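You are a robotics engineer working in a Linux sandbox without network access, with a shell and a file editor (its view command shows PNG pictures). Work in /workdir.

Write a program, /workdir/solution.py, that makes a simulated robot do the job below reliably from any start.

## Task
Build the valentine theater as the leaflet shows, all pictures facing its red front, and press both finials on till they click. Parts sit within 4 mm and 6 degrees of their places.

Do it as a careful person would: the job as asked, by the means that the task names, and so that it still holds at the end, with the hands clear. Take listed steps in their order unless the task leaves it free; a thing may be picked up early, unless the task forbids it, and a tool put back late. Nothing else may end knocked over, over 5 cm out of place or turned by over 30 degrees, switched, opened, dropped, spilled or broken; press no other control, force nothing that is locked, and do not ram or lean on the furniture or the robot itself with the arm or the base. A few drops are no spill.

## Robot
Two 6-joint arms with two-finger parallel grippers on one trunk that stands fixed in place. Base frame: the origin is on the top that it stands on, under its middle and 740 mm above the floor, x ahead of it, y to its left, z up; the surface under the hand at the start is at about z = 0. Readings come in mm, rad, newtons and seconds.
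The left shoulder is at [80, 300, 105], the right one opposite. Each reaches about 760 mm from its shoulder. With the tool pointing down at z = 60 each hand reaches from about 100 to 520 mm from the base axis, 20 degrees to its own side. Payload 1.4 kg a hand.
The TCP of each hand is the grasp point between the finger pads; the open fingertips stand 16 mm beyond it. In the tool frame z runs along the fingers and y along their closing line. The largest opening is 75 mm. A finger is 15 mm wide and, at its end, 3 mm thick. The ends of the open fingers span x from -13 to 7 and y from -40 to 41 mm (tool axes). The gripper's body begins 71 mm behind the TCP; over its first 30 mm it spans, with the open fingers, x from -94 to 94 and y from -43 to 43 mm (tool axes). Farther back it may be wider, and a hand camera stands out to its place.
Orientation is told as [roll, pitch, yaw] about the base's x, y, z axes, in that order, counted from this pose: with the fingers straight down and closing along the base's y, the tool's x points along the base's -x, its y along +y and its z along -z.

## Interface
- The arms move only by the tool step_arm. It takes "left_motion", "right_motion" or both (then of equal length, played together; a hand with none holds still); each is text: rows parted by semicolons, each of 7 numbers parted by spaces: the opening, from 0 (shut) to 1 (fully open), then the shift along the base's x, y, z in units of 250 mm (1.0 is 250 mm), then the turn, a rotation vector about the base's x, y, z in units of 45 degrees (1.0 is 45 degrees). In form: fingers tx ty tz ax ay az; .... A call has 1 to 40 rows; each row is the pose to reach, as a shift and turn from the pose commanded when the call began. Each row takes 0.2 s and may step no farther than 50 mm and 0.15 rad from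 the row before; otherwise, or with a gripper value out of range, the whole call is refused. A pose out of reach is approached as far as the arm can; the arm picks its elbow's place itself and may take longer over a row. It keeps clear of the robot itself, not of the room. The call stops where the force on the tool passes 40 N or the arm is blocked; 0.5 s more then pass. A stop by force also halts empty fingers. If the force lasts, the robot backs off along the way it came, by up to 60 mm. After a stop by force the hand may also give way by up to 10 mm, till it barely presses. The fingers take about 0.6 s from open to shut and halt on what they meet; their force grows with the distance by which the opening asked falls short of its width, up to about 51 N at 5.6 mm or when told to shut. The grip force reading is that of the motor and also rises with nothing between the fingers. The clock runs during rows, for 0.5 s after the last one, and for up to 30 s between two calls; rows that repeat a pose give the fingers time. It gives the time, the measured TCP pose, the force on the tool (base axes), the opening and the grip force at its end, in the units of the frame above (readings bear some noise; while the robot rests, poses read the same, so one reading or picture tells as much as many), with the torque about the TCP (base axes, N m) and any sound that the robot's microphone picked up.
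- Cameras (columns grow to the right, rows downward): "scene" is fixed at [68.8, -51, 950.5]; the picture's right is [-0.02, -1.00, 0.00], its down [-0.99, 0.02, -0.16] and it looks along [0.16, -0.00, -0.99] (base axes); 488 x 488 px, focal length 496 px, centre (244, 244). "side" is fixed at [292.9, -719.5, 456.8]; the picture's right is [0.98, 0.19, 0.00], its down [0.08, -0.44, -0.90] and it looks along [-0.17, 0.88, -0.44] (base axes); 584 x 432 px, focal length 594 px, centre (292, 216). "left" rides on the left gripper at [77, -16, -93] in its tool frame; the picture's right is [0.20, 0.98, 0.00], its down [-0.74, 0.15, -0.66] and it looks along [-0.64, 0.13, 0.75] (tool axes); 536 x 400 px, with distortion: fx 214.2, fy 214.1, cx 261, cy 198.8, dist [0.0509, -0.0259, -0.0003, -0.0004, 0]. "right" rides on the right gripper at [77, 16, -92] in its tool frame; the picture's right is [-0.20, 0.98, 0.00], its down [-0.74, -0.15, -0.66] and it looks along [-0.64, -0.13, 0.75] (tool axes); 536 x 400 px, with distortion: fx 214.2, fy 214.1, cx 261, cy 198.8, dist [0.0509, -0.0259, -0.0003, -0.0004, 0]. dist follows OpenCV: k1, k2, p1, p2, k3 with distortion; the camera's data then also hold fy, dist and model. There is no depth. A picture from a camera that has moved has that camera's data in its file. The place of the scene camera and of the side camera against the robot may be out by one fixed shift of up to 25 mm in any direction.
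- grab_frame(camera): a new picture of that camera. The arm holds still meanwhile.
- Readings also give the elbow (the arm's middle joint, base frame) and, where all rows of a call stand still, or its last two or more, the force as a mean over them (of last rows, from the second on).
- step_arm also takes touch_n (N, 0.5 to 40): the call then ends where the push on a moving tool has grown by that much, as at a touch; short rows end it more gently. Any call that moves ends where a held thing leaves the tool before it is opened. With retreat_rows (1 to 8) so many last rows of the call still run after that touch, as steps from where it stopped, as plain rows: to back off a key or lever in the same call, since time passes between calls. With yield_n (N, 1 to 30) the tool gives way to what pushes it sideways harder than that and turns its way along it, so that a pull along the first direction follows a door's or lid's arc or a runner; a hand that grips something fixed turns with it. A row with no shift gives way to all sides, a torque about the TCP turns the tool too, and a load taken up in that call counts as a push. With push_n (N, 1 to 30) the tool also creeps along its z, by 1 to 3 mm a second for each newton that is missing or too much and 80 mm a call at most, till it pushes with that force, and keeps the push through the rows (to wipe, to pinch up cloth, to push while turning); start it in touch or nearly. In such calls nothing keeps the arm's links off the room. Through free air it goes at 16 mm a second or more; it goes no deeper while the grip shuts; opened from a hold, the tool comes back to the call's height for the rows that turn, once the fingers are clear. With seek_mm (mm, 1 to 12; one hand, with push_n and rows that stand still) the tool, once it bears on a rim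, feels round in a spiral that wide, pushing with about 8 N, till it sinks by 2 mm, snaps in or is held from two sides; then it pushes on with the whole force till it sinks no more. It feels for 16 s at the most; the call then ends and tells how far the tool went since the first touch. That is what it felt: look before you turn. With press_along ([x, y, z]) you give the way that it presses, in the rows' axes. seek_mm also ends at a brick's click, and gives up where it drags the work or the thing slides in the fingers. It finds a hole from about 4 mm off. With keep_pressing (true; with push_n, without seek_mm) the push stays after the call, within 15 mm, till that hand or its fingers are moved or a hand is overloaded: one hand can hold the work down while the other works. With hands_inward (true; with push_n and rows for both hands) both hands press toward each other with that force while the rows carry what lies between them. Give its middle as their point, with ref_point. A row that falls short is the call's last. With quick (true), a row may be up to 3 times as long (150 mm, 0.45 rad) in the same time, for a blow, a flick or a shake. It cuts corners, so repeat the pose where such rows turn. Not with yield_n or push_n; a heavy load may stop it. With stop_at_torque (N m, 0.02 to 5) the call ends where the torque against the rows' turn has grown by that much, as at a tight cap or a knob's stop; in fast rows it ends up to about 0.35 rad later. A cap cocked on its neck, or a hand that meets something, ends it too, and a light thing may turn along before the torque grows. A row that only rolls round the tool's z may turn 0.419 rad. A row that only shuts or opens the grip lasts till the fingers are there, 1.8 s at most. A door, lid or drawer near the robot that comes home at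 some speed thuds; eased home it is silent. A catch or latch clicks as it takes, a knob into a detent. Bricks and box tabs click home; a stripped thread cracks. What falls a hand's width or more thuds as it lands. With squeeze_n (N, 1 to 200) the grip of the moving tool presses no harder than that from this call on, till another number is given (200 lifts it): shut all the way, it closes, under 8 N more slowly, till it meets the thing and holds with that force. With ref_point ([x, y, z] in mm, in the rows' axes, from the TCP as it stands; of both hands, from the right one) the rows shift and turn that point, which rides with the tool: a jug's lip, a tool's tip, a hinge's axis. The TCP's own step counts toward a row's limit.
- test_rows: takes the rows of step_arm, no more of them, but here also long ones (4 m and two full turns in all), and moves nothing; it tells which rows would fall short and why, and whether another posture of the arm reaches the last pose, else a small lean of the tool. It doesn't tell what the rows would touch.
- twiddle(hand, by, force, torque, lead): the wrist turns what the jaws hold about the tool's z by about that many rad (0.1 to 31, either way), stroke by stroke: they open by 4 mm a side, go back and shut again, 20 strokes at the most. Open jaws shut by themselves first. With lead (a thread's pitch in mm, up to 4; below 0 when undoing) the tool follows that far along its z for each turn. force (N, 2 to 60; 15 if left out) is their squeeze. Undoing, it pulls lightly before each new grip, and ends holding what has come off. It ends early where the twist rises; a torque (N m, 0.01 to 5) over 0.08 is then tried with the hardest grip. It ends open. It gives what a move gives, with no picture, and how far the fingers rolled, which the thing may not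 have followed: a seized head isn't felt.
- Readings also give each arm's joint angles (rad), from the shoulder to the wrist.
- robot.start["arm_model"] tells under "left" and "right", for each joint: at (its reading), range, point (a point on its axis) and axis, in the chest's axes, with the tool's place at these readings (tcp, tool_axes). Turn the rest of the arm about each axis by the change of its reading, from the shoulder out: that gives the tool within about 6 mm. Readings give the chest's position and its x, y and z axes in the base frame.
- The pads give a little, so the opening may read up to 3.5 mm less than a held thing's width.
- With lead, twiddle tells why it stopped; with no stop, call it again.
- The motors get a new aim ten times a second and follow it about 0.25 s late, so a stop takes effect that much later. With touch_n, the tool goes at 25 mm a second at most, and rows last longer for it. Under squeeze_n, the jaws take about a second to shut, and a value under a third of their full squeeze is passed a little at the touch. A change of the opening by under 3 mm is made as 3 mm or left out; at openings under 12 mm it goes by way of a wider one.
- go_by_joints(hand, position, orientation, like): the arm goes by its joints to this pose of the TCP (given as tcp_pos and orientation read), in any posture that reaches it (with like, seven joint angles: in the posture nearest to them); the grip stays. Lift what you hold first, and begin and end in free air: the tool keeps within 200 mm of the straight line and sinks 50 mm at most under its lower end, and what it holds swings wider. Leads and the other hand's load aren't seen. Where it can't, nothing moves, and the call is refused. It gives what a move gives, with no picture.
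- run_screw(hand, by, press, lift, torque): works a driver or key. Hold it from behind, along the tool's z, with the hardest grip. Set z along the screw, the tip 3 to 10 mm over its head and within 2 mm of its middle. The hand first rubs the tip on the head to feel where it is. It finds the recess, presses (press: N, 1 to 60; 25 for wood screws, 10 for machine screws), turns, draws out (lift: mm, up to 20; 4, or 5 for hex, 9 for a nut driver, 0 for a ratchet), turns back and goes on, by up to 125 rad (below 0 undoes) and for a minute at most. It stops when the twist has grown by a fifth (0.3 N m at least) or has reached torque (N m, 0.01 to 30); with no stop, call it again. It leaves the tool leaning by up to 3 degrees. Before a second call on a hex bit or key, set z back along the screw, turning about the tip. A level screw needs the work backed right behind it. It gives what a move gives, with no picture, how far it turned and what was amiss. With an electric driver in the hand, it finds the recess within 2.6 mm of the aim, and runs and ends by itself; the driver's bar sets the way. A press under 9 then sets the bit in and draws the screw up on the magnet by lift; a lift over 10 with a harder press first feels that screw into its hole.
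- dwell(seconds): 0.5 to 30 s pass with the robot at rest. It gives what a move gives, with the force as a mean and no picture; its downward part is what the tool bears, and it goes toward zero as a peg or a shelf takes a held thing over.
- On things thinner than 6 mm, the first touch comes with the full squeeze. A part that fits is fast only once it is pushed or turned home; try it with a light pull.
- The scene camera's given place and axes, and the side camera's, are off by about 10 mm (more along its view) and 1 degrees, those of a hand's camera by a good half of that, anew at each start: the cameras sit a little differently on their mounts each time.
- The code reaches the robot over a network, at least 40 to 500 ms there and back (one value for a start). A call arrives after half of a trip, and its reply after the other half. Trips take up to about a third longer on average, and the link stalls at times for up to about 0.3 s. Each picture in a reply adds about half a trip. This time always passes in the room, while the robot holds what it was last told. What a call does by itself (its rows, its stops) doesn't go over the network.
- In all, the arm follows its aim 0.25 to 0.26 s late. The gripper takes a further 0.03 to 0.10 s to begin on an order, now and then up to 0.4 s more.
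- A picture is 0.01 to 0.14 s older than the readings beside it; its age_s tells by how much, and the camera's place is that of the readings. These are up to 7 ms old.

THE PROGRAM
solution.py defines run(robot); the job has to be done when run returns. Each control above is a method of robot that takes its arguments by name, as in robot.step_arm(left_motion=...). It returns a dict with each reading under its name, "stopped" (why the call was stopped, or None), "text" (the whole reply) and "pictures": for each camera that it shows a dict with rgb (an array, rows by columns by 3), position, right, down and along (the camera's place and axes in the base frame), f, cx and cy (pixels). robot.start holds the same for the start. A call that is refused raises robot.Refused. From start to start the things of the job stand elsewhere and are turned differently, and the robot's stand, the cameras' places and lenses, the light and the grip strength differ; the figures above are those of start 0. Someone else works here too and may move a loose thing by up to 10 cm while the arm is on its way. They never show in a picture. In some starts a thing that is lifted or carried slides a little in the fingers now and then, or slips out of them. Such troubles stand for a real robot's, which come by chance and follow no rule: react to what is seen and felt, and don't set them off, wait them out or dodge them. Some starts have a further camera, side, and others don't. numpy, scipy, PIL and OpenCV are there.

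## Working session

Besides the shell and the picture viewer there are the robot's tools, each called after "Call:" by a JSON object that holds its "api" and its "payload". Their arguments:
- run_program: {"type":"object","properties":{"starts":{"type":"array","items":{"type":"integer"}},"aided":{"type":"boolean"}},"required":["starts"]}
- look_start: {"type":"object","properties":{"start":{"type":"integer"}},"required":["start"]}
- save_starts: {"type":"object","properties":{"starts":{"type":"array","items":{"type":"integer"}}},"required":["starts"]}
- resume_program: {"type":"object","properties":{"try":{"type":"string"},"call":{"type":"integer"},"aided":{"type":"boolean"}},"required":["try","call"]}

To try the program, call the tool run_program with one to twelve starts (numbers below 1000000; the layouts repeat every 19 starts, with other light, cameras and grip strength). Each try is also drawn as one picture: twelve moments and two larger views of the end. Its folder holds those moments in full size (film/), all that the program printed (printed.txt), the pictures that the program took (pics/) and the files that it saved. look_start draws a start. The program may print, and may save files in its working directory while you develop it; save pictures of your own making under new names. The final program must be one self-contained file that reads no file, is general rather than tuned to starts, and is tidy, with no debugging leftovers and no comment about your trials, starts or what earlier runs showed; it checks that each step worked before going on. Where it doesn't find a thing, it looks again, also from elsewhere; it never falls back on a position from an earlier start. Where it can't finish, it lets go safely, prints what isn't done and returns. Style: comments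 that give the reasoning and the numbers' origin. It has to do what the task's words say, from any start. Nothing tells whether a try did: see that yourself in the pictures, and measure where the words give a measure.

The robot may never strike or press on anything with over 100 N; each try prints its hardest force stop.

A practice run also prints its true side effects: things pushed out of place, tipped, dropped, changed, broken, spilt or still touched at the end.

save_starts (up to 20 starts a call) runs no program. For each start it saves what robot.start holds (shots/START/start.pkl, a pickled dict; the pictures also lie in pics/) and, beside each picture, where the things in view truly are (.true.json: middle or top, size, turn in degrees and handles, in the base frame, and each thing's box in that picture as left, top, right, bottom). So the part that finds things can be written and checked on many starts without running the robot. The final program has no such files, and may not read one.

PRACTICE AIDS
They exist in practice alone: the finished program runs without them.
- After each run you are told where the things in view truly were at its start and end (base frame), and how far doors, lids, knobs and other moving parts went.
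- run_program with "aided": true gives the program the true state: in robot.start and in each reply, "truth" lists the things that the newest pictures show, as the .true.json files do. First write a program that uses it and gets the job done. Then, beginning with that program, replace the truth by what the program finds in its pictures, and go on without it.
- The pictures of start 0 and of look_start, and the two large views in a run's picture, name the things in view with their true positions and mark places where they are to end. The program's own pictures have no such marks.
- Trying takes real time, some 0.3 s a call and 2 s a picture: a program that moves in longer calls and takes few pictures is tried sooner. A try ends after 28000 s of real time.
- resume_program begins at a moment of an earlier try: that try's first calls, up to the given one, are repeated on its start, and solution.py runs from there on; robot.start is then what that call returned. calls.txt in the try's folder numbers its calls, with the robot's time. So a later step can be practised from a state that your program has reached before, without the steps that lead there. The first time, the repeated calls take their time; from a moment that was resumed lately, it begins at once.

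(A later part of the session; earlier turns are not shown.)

```bash
cd /workdir && ls -la src dev && wc -l src/*.py && cat src/k_job.py
```

```text
dev:
total 123664
drwxr-xr-x  2 agent agent      4096 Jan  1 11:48 .
drwxr-xr-x 10 agent agent      4096 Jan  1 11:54 ..
-rw-r--r--  1 agent agent       660 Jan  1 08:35 build.py
-rw-r--r--  1 agent agent      1165 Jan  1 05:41 cal.pkl
-rw-r--r--  1 agent agent       663 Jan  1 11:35 calls.py
-rw-r--r--  1 agent agent      2292 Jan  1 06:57 colours.py
-rw-r--r--  1 agent agent      1493 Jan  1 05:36 dbg.py
-rw-r--r--  1 agent agent      1784 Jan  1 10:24 dry.py
-rw-r--r--  1 agent agent      2710 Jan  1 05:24 exp1.py
-rw-r--r--  1 agent agent      5077 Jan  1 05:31 exp2.py
-rw-r--r--  1 agent agent      1340 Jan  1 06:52 exp3.py
-rw-r--r--  1 agent agent      2219 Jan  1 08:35 exp4.py
-rw-r--r--  1 agent agent      1484 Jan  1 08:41 exp5.py
-rw-r--r--  1 agent agent      1033 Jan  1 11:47 fin.py
-rw-r--r--  1 agent agent       530 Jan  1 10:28 full.py
-rw-r--r--  1 agent agent      1790 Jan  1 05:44 g.pkl
-rw-r--r--  1 agent agent      4142 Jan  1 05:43 geo.py
-rw-r--r--  1 agent agent      3562 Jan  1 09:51 harness.py
-rw-r--r--  1 agent agent      3262 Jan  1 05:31 kin.py
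-rw-r--r--  1 agent agent      2467 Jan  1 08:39 lib.py
-rw-r--r--  1 agent agent      1524 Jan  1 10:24 mc.py
-rw-r--r--  1 agent agent       992 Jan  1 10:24 mcplot.py
-rw-r--r--  1 agent agent       840 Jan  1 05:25 mont.py
-rw-r--r--  1 agent agent      9185 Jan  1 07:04 old_handover.py
-rw-r--r--  1 agent agent      2206 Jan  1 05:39 ortho.py
-rw-r--r--  1 agent agent       742 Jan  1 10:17 raw.py
-rw-r--r--  1 agent agent       551 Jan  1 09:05 show.py
-rw-r--r--  1 agent agent       714 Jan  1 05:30 t1.py
-rw-r--r--  1 agent agent       539 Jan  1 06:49 t10.py
-rw-r--r--  1 agent agent      1291 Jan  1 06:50 t11.py
-rw-r--r--  1 agent agent       775 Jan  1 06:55 t12.py
-rw-r--r--  1 agent agent      1108 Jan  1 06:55 t13.py
-rw-r--r--  1 agent agent       885 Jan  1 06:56 t14.py
-rw-r--r--  1 agent agent      1546 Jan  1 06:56 t15.py
-rw-r--r--  1 agent agent       509 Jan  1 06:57 t16.py
-rw-r--r--  1 agent agent      1238 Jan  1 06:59 t17.py
-rw-r--r--  1 agent agent       646 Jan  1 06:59 t18.py
-rw-r--r--  1 agent agent       896 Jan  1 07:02 t19.py
-rw-r--r--  1 agent agent      1300 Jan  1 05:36 t2.py
-rw-r--r--  1 agent agent       828 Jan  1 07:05 t20.py
-rw-r--r--  1 agent agent       624 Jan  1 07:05 t21.py
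-rw-r--r--  1 agent agent       709 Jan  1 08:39 t22.py
-rw-r--r--  1 agent agent       776 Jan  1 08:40 t23.py
-rw-r--r--  1 agent agent       688 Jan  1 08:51 t24.py
-rw-r--r--  1 agent agent       879 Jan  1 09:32 t25.py
-rw-r--r--  1 agent agent      1270 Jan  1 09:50 t26.py
-rw-r--r--  1 agent agent       958 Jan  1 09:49 t27.py
-rw-r--r--  1 agent agent       911 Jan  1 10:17 t28.py
-rw-r--r--  1 agent agent      1084 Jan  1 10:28 t29.py
-rw-r--r--  1 agent agent      2076 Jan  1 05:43 t3.py
-rw-r--r--  1 agent agent       903 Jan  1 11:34 t30.py
-rw-r--r--  1 agent agent      1212 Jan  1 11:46 t31.py
-rw-r--r--  1 agent agent       359 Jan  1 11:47 t32.py
-rw-r--r--  1 agent agent      1382 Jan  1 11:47 t33.py
-rw-r--r--  1 agent agent      1820 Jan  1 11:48 t34.py
-rw-r--r--  1 agent agent      1571 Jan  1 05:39 t4.py
-rw-r--r--  1 agent agent      2314 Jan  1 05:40 t5.py
-rw-r--r--  1 agent agent      3343 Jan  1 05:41 t6.py
-rw-r--r--  1 agent agent      3026 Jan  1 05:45 t7.py
-rw-r--r--  1 agent agent 126354570 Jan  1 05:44 views.pkl
-rw-r--r--  1 agent agent     11512 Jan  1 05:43 vis.py
-rw-r--r--  1 agent agent       617 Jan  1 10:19 zoom.py

src:
total 124
drwxr-xr-x  2 agent agent  4096 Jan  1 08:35 .
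drwxr-xr-x 10 agent agent  4096 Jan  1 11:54 ..
-rw-r--r--  1 agent agent  2666 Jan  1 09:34 a_geom.py
-rw-r--r--  1 agent agent 11316 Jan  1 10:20 b_model.py
-rw-r--r--  1 agent agent 15125 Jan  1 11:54 c_vision.py
-rw-r--r--  1 agent agent  4208 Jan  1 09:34 d_arm.py
-rw-r--r--  1 agent agent 10182 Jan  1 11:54 e_belief.py
-rw-r--r--  1 agent agent  6716 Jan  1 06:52 f_space.py
-rw-r--r--  1 agent agent  6281 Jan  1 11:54 g_hands.py
-rw-r--r--  1 agent agent  3401 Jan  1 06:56 h_survey.py
-rw-r--r--  1 agent agent  6082 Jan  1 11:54 i_eyes.py
-rw-r--r--  1 agent agent 11010 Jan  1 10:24 j_grasps.py
-rw-r--r--  1 agent agent 22008 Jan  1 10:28 k_job.py
   99 src/a_geom.py
  186 src/b_model.py
  246 src/c_vision.py
   78 src/d_arm.py
  205 src/e_belief.py
  118 src/f_space.py
  126 src/g_hands.py
   55 src/h_survey.py
  106 src/i_eyes.py
  179 src/j_grasps.py
  387 src/k_job.py
 1785 total


# ---------------------------------------------------------------- the job

STEPS = ('wall_a', 'wall_b', *CARDS, 'roof', 'finial_a', 'finial_b', 'cat', 'heart')  # as in the leaflet
# The parts that have no holder: their colour, the poses that they can lie in, and two points of theirs by
# which poses are told apart.
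FINIAL = ('gold', [shift(0, 0, BOARD_TOP)] + [lying(a) for a in range(0, 360, 15)], [(0, 0, 0), (0, 0, 34)])
LOOSE = dict(roof=('red', [pose(rz(a), (0, 0, BOARD_TOP)) for a in range(-90, 90, 3)], [(66, 80, 0), (-66, -80, 0)]),
             finial_a=FINIAL, finial_b=FINIAL)
# Offsets (x, y, turn in degrees) to try when a part stays on its slot's rim, which takes it from about 1 mm off.
PECKS = np.array([(0, 0, 0), (0, 0, 0), (0.8, 0.6, 0), (-0.8, -0.6, 0), (0.8, -0.6, 0), (-0.8, 0.6, 0), (0, 0, 0.7), (0, 0, -0.7),
                  (1.8, 0, 0), (-1.8, 0, 0), (0, 1.6, 0), (0, -1.6, 0), (1.5, 1.3, 0), (-1.5, -1.3, 0), (1.5, -1.3, 0), (-1.5, 1.3, 0)])
# How a part may have moved since it was seen: in the fingers, on the board, and as it was let go.
SLID, PUSHED, DROPPED = spread((3, 0.7, 3), (1.5, 4, 1.5)), spread((3, 3, 0), (0, 0, 3)), spread((1, 1, 3), (2, 2, 1))


class Place:
    """Where a part is to go: its possible poses as the belief has them now, the things that these depend on,
    and how far above them it first meets a rim."""

    def __init__(self, poses, anchors, depth):
        self.poses, self.anchors, self.depth = poses, anchors, depth
        self.rise = depth + 13


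def seat_of(belief, part):
    """The part's place in the theater.  The right wall is turned round, so that its grooves face inward."""
    at = belief.pose

    def across(x, y, z):
        """The frame midway between this point of the left wall and its mirror image on the right one."""
        left, right = apply(at('wall_b'), (x, y, z)), apply(at('wall_a'), (-x, y, z))
        return pose(rz(math.atan2(right[0] - left[0], left[1] - right[1]) / DEG), (left + right) / 2)

    height, walls = WALL_TOP - SLOT_FLOOR, ['wall_a', 'wall_b']
    if part in walls:
        T = shift(MIDDLE, WALL_Y, SLOT_FLOOR) if part == 'wall_b' else pose(rz(180), (MIDDLE, -WALL_Y, SLOT_FLOOR))
        return Place(lambda: [at('stage') @ T], ['stage'], STAGE_TOP - SLOT_FLOOR)
    if part in CARDS:
        x, depth = GROOVE_STEP * (2 - CARDS.index(part)), WALL_TOP - STAGE_TOP
        return Place(lambda: [across(x, -0.8, height) @ shift(0, 0, -depth)], walls, depth)
    if part == 'roof':
        return Place(lambda: [across(0, PEG_Y - WALL_Y, height) @ pose(rz(a)) for a in (0, 180)], walls, 18)
    if part == 'cat':
        return Place(lambda: [at('stage') @ shift(-70.05, -30, SLOT_FLOOR)], ['stage'], STAGE_TOP - SLOT_FLOOR)
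    if part == 'heart':  # the roof may lie either way round, but the heart is to face the front
        return Place(lambda: [at('roof') @ pose(rz(180 * (at('roof')[0, :3] @ at('stage')[0, :3] < 0)), (0, 0, 4.5))], ['roof'], 15.5)
    wall = 'wall_b' if part == 'finial_a' else 'wall_a'
    return Place(lambda: [pose(rz(a), apply(at(wall), (0, PEG_Y - WALL_Y, ROOF_TOP - SLOT_FLOOR))) for a in range(0, 360, 15)], [wall], 13.5)


def grounded(part, T):
    """The pose T, raised or lowered onto the board or the table; over the board's edge, in between."""
    marks = apply(T, LOOSE[part][2])
    share = np.clip(off_board(marks.mean(0)) / (0.4 * norm(np.subtract(*marks))), 0, 1)
    foot = 0 if T[2, 2] > 0.5 else lying(0)[2, 3] - BOARD_TOP
    return pose(T[:3, :3], (*T[:2, 3], BOARD_TOP * (1 - share) + foot))


def rest_at(T):
    """A place on the board; the holders there are 12 mm high."""
    return Place(lambda: [T], ['board'], 12)


class Job:
    def __init__(self, robot):
        self.belief = Belief()
        self.hands = Hands(robot, self.belief)
        self.eyes = Eyes(self.hands)
        self.origin, self.built = None, ['stage']
        # Where to begin looking for the loose parts: the free patches left and right of the stage's front.
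        self.last_seen = {part: np.array([-90.0, 200 if part == 'roof' else -125]) for part in LOOSE}
        self.missed_at = np.full(2, np.inf)

    def prepare(self):
        self.origin = find_board(self.belief, self.hands.robot.start)
        for hand in SIDE:
            self.eyes.rise(hand)
        for hand in SIDE:
            self.eyes.calibrate(hand)
            self.park(hand)

    def park(self, hand):
        """High up and off to the side, out of the other arm's way and the scene camera's view."""
        T = self.origin @ pose(rz(25 * SIDE[hand]) @ ry(-40) @ DOWN, (300, 460 * SIDE[hand], 280))
        if norm(gap(T, self.belief.tool(hand))[:3]) > 30:
            self.hands.travel(hand, T)

    def clear_away(self):
        """Parks both hands, first the one that has a free way."""
        for hand in (*SIDE, 'left'):
            with contextlib.suppress(Trouble):
                self.park(hand)

    def spot(self, part, view, radius):
        """Looks for a loose part by its colour, round where it was last seen.  Tells whether it is as believed,
        as far as this view shows; if not, it is moved in the belief, or forgotten."""
        belief, (colour, rests, marks) = self.belief, LOOSE[part]
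        others = {name: body for name, body in belief.bodies(view.name).items() if name != part}
        was, middle, step = belief.value.get(part), self.last_seen[part], np.clip(radius / 70, 1, 2.2) * (1.5 if part == 'roof' else 1)
        rests = [grounded(part, shift(*middle, 0) @ rest) for rest in rests] + [was] * (was is not None)
        rests = [shift(*-middle, 0) @ rest for rest in rests]
        scores = cover(view, others, SHAPES[part].solids, colour, rests, middle, radius, step)
        (k, i, j), n = np.unravel_index(scores.argmax(), scores.shape), len(scores[0]) // 2
        T = grounded(part, shift(*middle + step * np.array([i - n, j - n]), 0) @ rests[k])
        if was is not None:
            stays, shown = scores[-1, n - 1:n + 2, n - 1:n + 2].max(), bare(view, apply(was, SHAPES[part].cloud), others)[0].mean()
            near = np.linalg.norm(apply(T, marks)[:, None] - apply(was, marks), axis=2).min(1).max() < 5 + 2 * step
            if stays < 0.45 or not near: say('spot?', part, view.name, 'stays %.2f shown %.2f best %.2f' % (stays, shown, scores.max()), near)
            if (near or scores.max() < max(0.35, stays + 0.1)) and stays > 0.4 * shown - 0.1:
                return True
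        belief.forget(part)
        say('spot', part, view.name, round(float(scores.max()), 2), T[:3, 3], round(heading(T)), 'lying' if T[2, 2] < 0.5 else '')
        if scores.max() > 0.35:
            edge = abs(off_board(apply(T, marks).mean(0))) < norm(np.subtract(*marks)) / 2  # it may lean on the board's edge
            belief.put(part, T, spread((2.5, 2.5, 0.1 + edge), (0.1 + 2 * edge, 0.1 + 2 * edge, 2 if part == 'roof' else 10)))
            belief.see([view], [part])
            self.last_seen[part] = apply(belief.pose(part), marks).mean(0)[:2]
        return False

    def survey(self):
        """With both arms out of the way, looks from above at what may have been moved."""
        self.clear_away()
        views = self.eyes.look('scene')
        self.eyes.follow(views, (self.built, PUSHED))
        for part in LOOSE:
            for radius in (150, 320) if part not in self.built else ():
                self.spot(part, views[0], radius)
                if part in self.belief.value:
                    break

    def search(self, part):
        """Looks with the hands' cameras for a part that the scene camera doesn't show."""
        for hand in (*SIDE, *SIDE):
            for T in self.eyes.vantages(hand, np.r_[self.last_seen[part], 20], (260, 320), 50, 2):
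                with contextlib.suppress(Trouble):
                    self.hands.travel(hand, T, margin=40)
                    views = self.eyes.look(hand)
                    self.belief.see(views)
                    self.spot(part, views[0], 150)
                if part in self.belief.value:
                    return
            self.park(hand)
        raise Trouble(f'the {part} is nowhere in sight')

    def sight(self, part, hand):
        """Makes sure, with the hand that is about to touch it, where the part is."""
        views, before = self.eyes.look(hand), self.belief.pose(part)
        fits = self.eyes.follow(views, ([part], PUSHED))
        say('approach', part, np.round(fits[part], 2), tw(gap(self.belief.pose(part), before)))
        # The hand's shadow can hide the colour, so a part that was found again at the same place is trusted.
        where = self.last_seen.get(part)
        if part in LOOSE and norm(where - self.missed_at) > 5 and not self.spot(part, views[0], 25):
            self.missed_at = where
            raise Trouble(f'the {part} is not where it was seen')

    def sweep(self, part, hand, tools):
        self.hands.grip[hand] = Planner.FORK
        self.hands.travel(hand, tools[0])
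        self.sight(part, hand)
        self.hands.settle(hand, tools[1], 1.0, 1.0)
        self.hands.slide(hand, *tools[2:], step=3)
        self.belief.forget(part)
        self.last_seen[part] = tools[-1][:2, 3]

    def take(self, part, hand, grasp):
        belief, hands = self.belief, self.hands
        hands.grip[hand] = grasp.opening
        hands.travel(hand, from_above(belief.pose(part) @ grasp.T)[0])
        for k in (1, 2):
            self.sight(part, hand)
            way = from_above(belief.pose(part) @ grasp.T)
            hands.settle(hand, way[k - 1], 1.5, 1.0)
            hands.settle(hand, way[k], 1.0, 0.7)
        T = inv(belief.tool(hand)) @ belief.pose(part)
        width = hands.fingers(hand, 0, squeeze_n=grasp.squeeze)
        say('width', width, hands.reply[hand + '_grasp_force'], hands.reply[hand + '_ft_force'], tw(gap(T, inv(grasp.T))))
        if not max(1.0, grasp.width - 4 - 20 * grasp.rough) < width < grasp.width + 3 + 8 * grasp.rough:
            hands.fingers(hand, grasp.opening)
            raise Trouble(f'the fingers closed to {width:.0f} mm on the {part}')
        # The pads center the part between them, and turn a plate flat against them.
        x, _, z = apply(T, grasp.spot)
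        ball = part.startswith('finial')
        R = T[:3, :3] if ball else rot(np.cross(T[:3, :3] @ grasp.T[:3, 1], (0, 1, 0))) @ T[:3, :3]
        belief.holder[part] = hand
        belief.set(part, pose(R, (x, 0, z)) @ inv(shift(*grasp.spot)), spread(0, 0))
        belief.loosen([part], spread((0.7, 0.3, 0.7), (0.6, 0.8, 0.6)) + ball * spread(0, 1) + grasp.rough * spread((2, 0.5, 0.5), (2, 2, 12)))

    def draw_out(self, part, hand):
        """Lifts the held part straight up till it is clear of all, and looks how it sits in the fingers."""
        belief, space = self.belief, self.hands.space(hand)
        cloud = apply(belief.pose(part), SHAPES[part].cloud)
        up = next((up for up in range(2, 130, 4) if space.blocks.distance(cloud + (0, 0, up)).min() > 10), 26)
        self.hands.slide(hand, shift(0, 0, up) @ belief.tool(hand))
        before = belief.value[part]
        fits = self.eyes.follow(self.eyes.look(hand), ([part], SLID))
        say('lifted', up, np.round(fits[part], 2), tw(gap(belief.value[part], before)), belief.opening[hand])

    def bring(self, part, hand, grasp, place):
        """Carries the part over its place and has the other hand look on.  Gives the number of the pose taken."""
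        belief, hands = self.belief, self.hands
        held = copy.copy(grasp)
        held.T = inv(belief.value[part])
        grade, k = Planner(belief, part, place).best_seat(hand, held)
        say('bring', round(grade, 2), k)
        if grade == 0:
            raise Trouble(f'as the {part} is held, its place is out of reach')
        hands.travel(hand, shift(0, 0, place.rise) @ place.poses()[k] @ held.T)

        def rows(trial):
            """How the state shifts the part's corners against what it is to meet."""
            own = trial.rows(part)
            return np.concatenate([(own - carry(trial.pose(part)[:3, 3] - trial.pose(anchor)[:3, 3]) @ trial.rows(anchor))
                                   * np.c_[[1, 1, 0.5, 25, 25, 50 * (not part.startswith('finial'))]] for anchor in place.anchors])

        tool = shift(0, 0, grasp.short) @ place.poses()[k] @ held.T
        below = [(T, ranges) for T in (*withdrawal(tool)[::3], shift(0, 0, place.rise / 2 - grasp.short) @ tool) for ranges in hand_boxes(hand, grasp.opening)]
        mouth = place.poses()[k][:3, 3] + (0, 0, place.depth + 5)
        if not self.eyes.watch(OTHER[hand], mouth, [part, *place.anchors], rows, below): say('NO WATCH')
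        return k

    def feel(self, part, hand, seat, heights, limit, give=0.0):
        """Lowers the part toward these heights over the seat, till it pushes with limit newtons (3, once it
        is down) or stays over 2.3 mm behind.  It gives way sideways by a share of what it is pushed aside.
        Tells how high it then is."""
        belief, hands = self.belief, self.hands
        free, log = hands.lift(hand), []
        for height in heights:
            goal = shift(0, 0, height) @ seat
            aside = gap(belief.pose(part), goal) * (1, 1, 0, 1, 1, 1)
            hands.play(hand, hands.line(hand, [nudge(goal, give * aside) @ inv(belief.value[part])], 4))
            now = belief.pose(part)[2, 3] - seat[2, 3]
            log.append((round(float(now), 1), round(hands.lift(hand) - free, 1)))
            if hands.lift(hand) - free > (limit if now > 2.2 else 3) or now - height > limit / 2:
                break
        say('feel', log[-6:], 'max', max(f for _, f in log), tw(gap(belief.pose(part), seat)))
        self.jolt()
        return now

    def jolt(self):
        """The stage stands loose, so a touch may have shifted all that is built, and each part within its play."""
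        self.belief.loosen(self.built, spread((0.3, 0.3, 0), (0, 0, 0.15)))
        for part in self.built[1:]:
            self.belief.loosen([part], spread((0.1, 0.1, 0), (0.05, 0.03, 0.03)))

    def check(self, part):
        """Looks with both hands how the held part and the theater stand to each other."""
        return self.eyes.follow(self.eyes.look(*SIDE), ([part], SLID), (self.built, PUSHED))[part]

    def enter(self, part, hand, place, k):
        """Gets the part's foot past the rim, by light touches: from some 6 N on it would turn in the fingers.
        The cat, which is held by its edges, turns at any touch."""
        belief, hands, depth = self.belief, self.hands, place.depth
        hands.slide(hand, shift(0, 0, depth + 8) @ place.poses()[k] @ inv(belief.value[part]))
        for number, (x, y, turn) in enumerate(PECKS * belief.rng.choice((-1, 1), 3)):
            before = belief.value[part]
            fit = self.check(part) if number % 2 == 0 or part == 'cat' else 0
            say('hover', np.array((x, y, turn)), np.round(fit, 2), 'moved', tw(gap(belief.value[part], before)), 'off', tw(gap(belief.pose(part), place.poses()[k])))
            seat = shift(x, y, 0) @ place.poses()[k] @ pose(rz(turn))
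            for height in (5, 3.2, 1.8):
                hands.slide(hand, shift(0, 0, depth + height) @ seat @ inv(belief.value[part]))
            say('   at', tw(gap(belief.pose(part), seat)))
            if self.feel(part, hand, seat, depth - np.arange(0, 7.3, 1.2), 4.5) < depth - 4:
                return
            hands.play(hand, hands.line(hand, [shift(0, 0, depth + 7) @ seat @ inv(belief.value[part])], 4))
        raise Trouble(f"the {part} doesn't go into its place")

    def lower(self, part, hand, place, k, short):
        """Slides the part home, or to short of there: it has to meet no firm stop before that height."""
        belief, hands = self.belief, self.hands
        for attempt in range(4):
            seat = shift(0, 0, short) @ place.poses()[k]
            now = belief.pose(part)[2, 3] - seat[2, 3]
            heights = [*np.arange(now - 4, 5, -9), *np.arange(min(now - 1, 4), -1.5 if short else -7, -1.5)]
            height = self.feel(part, hand, seat, heights, 6 + 2 * attempt, 0.4)
            hands.play(hand, hands.line(hand, [shift(0, 0, height) @ seat @ inv(belief.value[part])]))  # takes the push off
            if abs(height) < 2.2 or (attempt > 0 and 0 < height < 5):  # a part that jams so far in drops home once let go
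                return
            belief.strain(hand)
            say('lowered', np.round(self.check(part), 2), tw(gap(belief.pose(part), place.poses()[k])))
        raise Trouble(f'the {part} stops {height:.0f} mm above its place')

    def press(self, part, hand, place, k):
        """Presses a finial down its peg till it clicks.  The wrist is so soft that an aim straight down would
        drag the theater sideways, so the aim is set off by what each joint gives."""
        belief, hands = self.belief, self.hands
        seat = place.poses()[k]
        self.feel(part, hand, seat, np.arange(5.5, 0, -1.2), 3)
        tool, start, drift, clicked = belief.tool(hand), hands.aim[hand], np.zeros(6), False
        for newtons in np.arange(3, 34, 1.5):
            sunk = shift(0, 0, min(0, belief.tool(hand)[2, 3] - tool[2, 3])) @ tool
            hands.play(hand, [nudge(hands.as_read(hand, sunk, newtons * (SERVO + FLEX)), drift)] * 2)
            drift += 0.4 * gap(hands.as_read(hand, sunk, newtons * FLEX), hands.reading[hand]) * (1, 1, 0, 1, 1, 1)
            say('press', newtons, tw(gap(belief.pose(part), seat)), np.array(hands.reply[hand + '_ft_force']), tw(drift))
            if 'snap' in hands.reply.get('heard', '') or 'click' in hands.reply.get('heard', ''):
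                clicked = True
                break
        hands.play(hand, hands.line(hand, [shift(0, 0, 0.5 - clicked * (tool[2, 3] - (seat @ inv(belief.value[part]))[2, 3])) @ tool], 4))
        say('eased', tw(gap(belief.pose(part), seat)), np.array(hands.reply[hand + '_ft_force']))
        for _ in range(4):
            self.jolt()
        if not clicked:
            raise Trouble(f"the {part} doesn't click")

    def set_down(self, part, hand, grasp, place):
        belief, hands, resting = self.belief, self.hands, place.anchors == ['board']
        self.draw_out(part, hand)
        k = self.bring(part, hand, grasp, place)
        mark(self, part + ' over')
        self.enter(part, hand, place, k)
        if part.startswith('finial') and not resting:
            self.press(part, hand, place, k)
        else:
            self.lower(part, hand, place, k, grasp.short * (not resting))
        T = place.poses()[k]
        belief.put(part, T, spread((0.35, 0.35, 0.15), (0.15, 0.15, 0.3)) + resting * PUSHED / 9)
        hands.fingers(hand, grasp.opening)
        hands.slide(hand, *(from_above(belief.tool(hand))[:1] if resting else withdrawal(belief.tool(hand))[1:]))
        fits = self.eyes.follow(self.eyes.look(*SIDE), ([part], DROPPED), (self.built + [part] * (not resting), PUSHED))
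        off = gap(belief.pose(part), place.poses()[k])
        say('left', part, np.round(fits[part], 2), tw(off))
        if resting:
            self.last_seen[part] = apply(T, SHAPES[part].cloud).mean(0)[:2]
        elif off[2] > 3 and fits[part][0] > 0.4 and not part.startswith('finial'):
            raise Trouble(f'the {part} stands {off[2]:.0f} mm too high')
        else:
            self.built.append(part)

    def advance(self, part):
        """Brings the part to its seat, or to where it can be taken in a better way."""
        belief = self.belief
        self.survey()
        mark(self, part)
        if part not in belief.value:
            self.search(part)
        seat, source = seat_of(belief, part), rest_at(belief.pose(part))
        planner = Planner(belief, part, seat)
        plan = planner.plan()
        if plan is None and part.startswith('finial'):
            say('PLAN sweep')
            return self.sweep(part, *planner.sweep())
        if plan is None:
            raise Trouble(f'no hand can bring the {part} to its place')
        hand, grasp, rest = plan
        say('PLAN', part, hand, desc(grasp), grasp.short, grasp.rough, None if rest is None else (rest[:2, 3], round(heading(rest))))
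        self.take(part, hand, grasp)
        # If it won't go to its place as it is held, it is put back, to be taken anew.
        for place in [seat if rest is None else rest_at(rest)] * 3 + [source] * 2:
            try:
                return self.set_down(part, hand, grasp, place)
            except Trouble as trouble:
                if part not in belief.holder:
                    raise
                say('TROUBLE', trouble)
        self.let_go(part, hand, grasp.opening)
        raise Trouble(f'the {part} could not be put back')

    def let_go(self, part, hand, opening):
        """Lowers the held part till it touches something, and leaves it there."""
        belief, hands = self.belief, self.hands
        height = apply(belief.pose(part), SHAPES[part].cloud)[:, 2].min()
        with contextlib.suppress(Trouble):
            hands.play(hand, hands.line(hand, [shift(0, 0, -height) @ belief.tool(hand)]), touch_n=8)
        belief.put(part, belief.pose(part), PUSHED + DROPPED)
        hands.fingers(hand, opening)

    def back_off(self):
        """Takes a hand that is close to things up from them."""
        for hand in SIDE:
            if self.hands.space(hand).clearance(self.belief.angles_for(hand, self.belief.tool(hand)))[0] < 8:
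                with contextlib.suppress(Trouble):
                    self.hands.slide(hand, shift(0, 0, 22) @ self.belief.tool(hand))

    def build(self, part):
        """Tells whether the part got to its seat."""
        for _ in range(12):
            if part in self.built:
                break
            try:
                self.advance(part)
            except Dropped:
                raise
            except Trouble as trouble:
                say('TROUBLE', trouble)
                self.back_off()
        return part in self.built
```

```bash
cd /workdir && cat src/i_eyes.py src/g_hands.py
```

```text
class Eyes:
    """Chooses where to look from, and looks."""

    def __init__(self, hands):
        self.hands, self.belief = hands, hands.belief

    def look(self, *cameras):
        return [self.hands.view(camera) for camera in cameras]

    def follow(self, views, *moves):
        """Learns from views in which things may have moved.  A move is their names, its likely size (about the
        pads, for a held part) and, if the first of them may be somewhere else altogether, its pose there.
        One fit keeps all near where it was, and one for each move reaches that wide.  Edges mislead where they
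        are few, so a wide fit has to be clearly better.  Gives the fit of each thing."""
        belief, trials = self.belief, []
        for names, doubt in {names[0]: (names, doubt) for names, doubt, *_ in reversed(moves)}.values():
            belief.loosen(names, 0.05 ** 2 * doubt)
        for names, doubt, *elsewhere in moves:
            wide = copy.deepcopy(belief)
            wide.value.update(zip(names, elsewhere))
            wide.loosen(names, doubt)
            trials.append((names, wide))
        near = best = belief.see(views, moves[0][0])
        lead = 6  # in well-met edge points; a wrong fit has a merit of about 0.25
        for names, wide in trials:
            fits = wide.see(views, names)
            gain = sum((fits[name][0] - 0.29) * fits[name][1] - (near[name][0] - 0.25) * near[name][1] for name in names)
            if gain > lead:
                say('WIDE', names[0], round(gain), np.round(near[names[0]], 2), np.round(fits[names[0]], 2), tw(gap(wide.pose(names[0]), belief.pose(names[0]))))
                lead, best, belief.value, belief.cov = gain, fits, wide.value, wide.cov
        return best

    def vantages(self, hand, target, distances, margin, count, more=()):
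        """Tool poses from which the hand's camera has the target before it, clear of the fingers, each at the
        first of these distances at which there is room."""
        belief, rng, found = self.belief, self.belief.rng, []
        space, eye = self.hands.space(hand, more=more), belief.value[hand + ' camera'][:3, 3]
        x, y = (target - belief.value[hand + ' base'][:3, 3])[:2]
        for _ in range(600):
            R = rz(math.atan2(y, x) / DEG + rng.normal(0, 40)) @ ry(rng.uniform(-80, 15)) @ rx(rng.normal(0, 15)) @ DOWN
            sight = R @ (rng.uniform(-0.8, -0.15), rng.normal(0, 0.3), 1)
            for distance in distances:
                T = pose(R, target - sight / norm(sight) * distance - R @ eye)
                free, clear = space.rating([T])
                if free > 0.12 and clear > margin:
                    found.append(T)
                    break
            if len(found) == count:
                break
        return found

    def doubt_after(self, hand, T, moves, rows):
        """The variance that would be left in rows(belief) after these moves and a look from the tool pose T.
        Faint edges count little: the light may well wipe them out."""
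        trial = copy.deepcopy(self.belief)
        trial.read_arm(hand, trial.angles_for(hand, T), trial.opening[hand])
        for names, doubt in moves:
            trial.loosen(names, doubt)
        E, J = trial.edges(self.hands.lenses[hand], [name for names, _ in moves for name in names])
        weight = 0.6 * E.weight * np.minimum(E.contrast / 0.6, 1) ** 2
        cov = np.linalg.solve(np.eye(len(trial.cov)) + trial.cov @ (J.T * weight) @ J, trial.cov)
        return float(np.trace(rows(trial) @ cov @ rows(trial).T))

    def watch(self, hand, target, moves, rows, more=()):
        """Takes the hand to where its camera tells most about rows(belief).  Tells whether there is such a place."""
        places = self.vantages(hand, np.array(target, float), range(120, 330, 25), 22, 20, more)
        for T in sorted(places, key=lambda T: self.doubt_after(hand, T, moves, rows))[:3]:
            if self.hands.way(hand, T):
                self.hands.travel(hand, T)
                return True
        return False

    def rise(self, hand):
        """From the start, where the fingers may hang between the walls, straight up; the arm gets no higher
        than 170 mm unless it also tilts the tool."""
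        hands, start = self.hands, self.hands.reading[hand]
        aims = [pose(ry(-np.interp(z, (150, 170, 300), (0, 10, 45))) @ start[:3, :3], (*start[:2, 3], z))
                for z in np.linspace(start[2, 3], 300, 16)[1:]]
        hands.play(hand, aims)

    def calibrate(self, hand):
        """Learns the camera's mount from the fingers' outlines, and the arm's errors from views of the kit."""
        belief, fingers, good = self.belief, [f'{hand} finger {side}' for side in (-1, 1)], 0
        for attempt in range(9):
            # Until a first view has fitted, the arm's place is unsure by some 20 mm, so it keeps far off.
            target = np.array((0, SIDE[hand] * (0, -70, 90, -20)[good], 30.0))
            places = self.vantages(hand, target, (210, 260, 310) if good else (280, 320, 360), 30 if good else 60, 12)
            steep = [T for T in places if T[2, 2] < -0.85] or places
            places = places if good > 1 else steep  # with the fingers before the light board
            places.sort(key=lambda T: -norm(belief.angles_for(hand, T) - belief.angles[hand]) * (good > 0))
            place = next((T for T in places if self.hands.way(hand, T)), None)
            if place is None:
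                continue
            self.hands.grip[hand] = (OPEN, 25, 50, OPEN)[good]
            self.hands.travel(hand, place, margin=25 if good else 50)
            view, before = self.hands.view(hand), (belief.value, belief.cov.copy())
            met = belief.see([view], names=fingers)[view.name][0], belief.see([view])[view.name][0]
            if min(met) > 0.42:
                good += 1
            else:
                belief.value, belief.cov = before
            if good == 4:
                return
        if good < 2:
            raise Trouble(f"the {hand} hand's camera doesn't make out the kit")

# ---------------------------------------------------------------- moving and looking

class Trouble(Exception):
    """A step didn't work."""


class Dropped(Trouble):
    """A part has left the fingers."""


ROW = np.r_[[250.0] * 3, [45 * DEG] * 3]  # the units of step_arm's rows
OPEN = 75.0


class Hands:
    """Moves the hands to true poses in the board's frame, and keeps the belief up to date."""

    def __init__(self, robot, belief):
        self.robot, self.belief = robot, belief
        self.reading, self.reply = {}, None
        self.note(robot.start)
        self.aim = dict(self.reading)  # what the next call's rows count from, in the terms of the readings
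        self.grip = dict(left=OPEN, right=OPEN)
        self.lenses = {hand: View(hand + ' camera', robot.start['pictures'][hand]) for hand in SIDE}

    def note(self, reply):
        self.reply = reply
        for hand in SIDE:
            R = Rotation.from_euler('xyz', reply[hand + '_orientation']).as_matrix() @ DOWN
            self.reading[hand] = pose(R, reply[hand + '_tcp_pos'])
            self.belief.read_arm(hand, solve(FIRST_JOINT[hand], self.reading[hand]), reply[hand + '_gripper_width'])

    def play(self, hand, aims, **options):
        """Commands these poses, one a row."""
        for k in range(0, len(aims), 40):
            rows = [(self.grip[hand] / OPEN, *gap(T, self.aim[hand]) / ROW) for T in aims[k:k + 40]]
            text = '; '.join(' '.join(f'{v:.5f}' for v in row) for row in rows)
            self.note(self.robot.step_arm(**{hand + '_motion': text}, **options))
            self.aim[hand] = aims[k:k + 40][-1]
            for part in [part for part in self.belief.holder if self.belief.holder[part] == hand and self.belief.opening[hand] < 0.8]:
                self.aim[hand] = self.reading[hand]
                self.belief.forget(part)
                raise Dropped(f'the {part} slipped out of the fingers')
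            if self.reply['stopped'] or any('out of reach' in key for key in self.reply):
                self.aim[hand] = self.reading[hand]
                raise Trouble(f'the {hand} hand was stopped: {self.reply["stopped"] or "out of reach"}')

    def glide(self, hand, aims):
        """Plays aims in free air.  The arm comes to rest a little off its aim, about half of it by chance;
        counting the next rows from nearer to where it is makes up for the other half."""
        self.play(hand, aims)
        if not self.touches(hand):
            self.aim[hand] = nudge(self.aim[hand], 0.6 * gap(self.reading[hand], self.aim[hand]))

    def as_read(self, hand, T, give=0.0):
        """What the readings say when the tool truly is at T.  With give (a push in N times the joints' give):
        where they would have to be aimed for the tool to press straight down there."""
        q = self.belief.angles_for(hand, nudge(T, -self.belief.value[hand + ' slack']))
        return Links(FIRST_JOINT[hand], q - give * Links(FIRST_JOINT[hand], q).jacobian()[2] / 1000).tool()

    def line(self, hand, tools, step=6.0):
        """Aims along straight lines from the present aim through these true poses, about step mm a row."""
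        aims = [self.aim[hand]]
        for T in tools:
            start = aims[-1]
            twist = gap(self.as_read(hand, T), start)
            count = 1 + int(max(norm(twist[:3]), 300 * norm(twist[3:])) / step)
            aims += [nudge(start, twist * (k + 1) / count) for k in range(count)]
        return aims[1:]

    def slide(self, hand, *tools, step=6.0):
        """Goes straight through free air."""
        self.glide(hand, self.line(hand, tools, step))

    def settle(self, hand, T, mm=0.4, degrees=0.3, tries=4):
        """Works the tool to T against the joints' friction."""
        for _ in range(tries):
            off = gap(T, self.belief.tool(hand))
            if norm(off[:3]) < mm and norm(off[3:]) < degrees * DEG:
                break
            self.slide(hand, T)

    def space(self, hand, **more):
        """The room for this hand as it is now, with what it holds."""
        held = [apply(self.belief.value[part], SHAPES[part].cloud) for part, holder in self.belief.holder.items() if holder == hand]
        return Space(self.belief, hand, max(self.belief.opening[hand], self.grip[hand]), held[0] if held else None, **more)

    def way(self, hand, T, margin=16.0):
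        return self.space(hand).route(self.belief.angles[hand], self.belief.angles_for(hand, T), margin)

    def travel(self, hand, T, margin=16.0):
        """Goes round whatever is in the way."""
        way = next(filter(None, (self.way(hand, T, least) for least in sorted({margin, 16.0, 8.0}, reverse=True))), None)
        if way is None:
            raise Trouble(f'no free way for the {hand} hand')
        aims = []
        for a, b in zip(way, way[1:]):
            # Each stretch starts and ends slowly, so that the arm, which trails its aim, cuts no corner.
            L = Links(FIRST_JOINT[hand], np.linspace(a, b, 21))
            length = max(np.linalg.norm(np.diff(L.tcp, axis=0), axis=1).max() / 42, np.linalg.norm(np.diff(L.R, axis=0), axis=(1, 2)).max() / 0.185)
            count = int(20 * length * math.pi / 2) + 2
            aims += [Links(FIRST_JOINT[hand], a + (b - a) * (1 - math.cos(math.pi * (k + 1) / count)) / 2).tool() for k in range(count)]
        self.glide(hand, aims)

    def lift(self, hand):
        """The upward force on the tool (N)."""
        return self.reply[hand + '_ft_force'][2]

    def touches(self, hand):
        """In free air the force reads 0 with a noise of 0.85 N along each axis."""
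        return norm(self.reply[hand + '_ft_force']) > 4.5

    def raised(self, hand, T, mm):
        """The tool pose T made higher by up to mm, as far as the arm reaches."""
        poses = (shift(0, 0, z) @ T for z in np.arange(mm, 0, -3))
        return next((U for U in poses if leeway(self.belief.angles_for(hand, U)) > 0.04), T)

    def fingers(self, hand, opening, **options):
        self.grip[hand] = opening
        self.play(hand, [self.aim[hand]] * 3, **options)
        return self.belief.opening[hand]

    def view(self, camera):
        picture = self.robot.grab_frame(camera=camera)['pictures'][camera]
        return View(camera + ' camera', picture)
```

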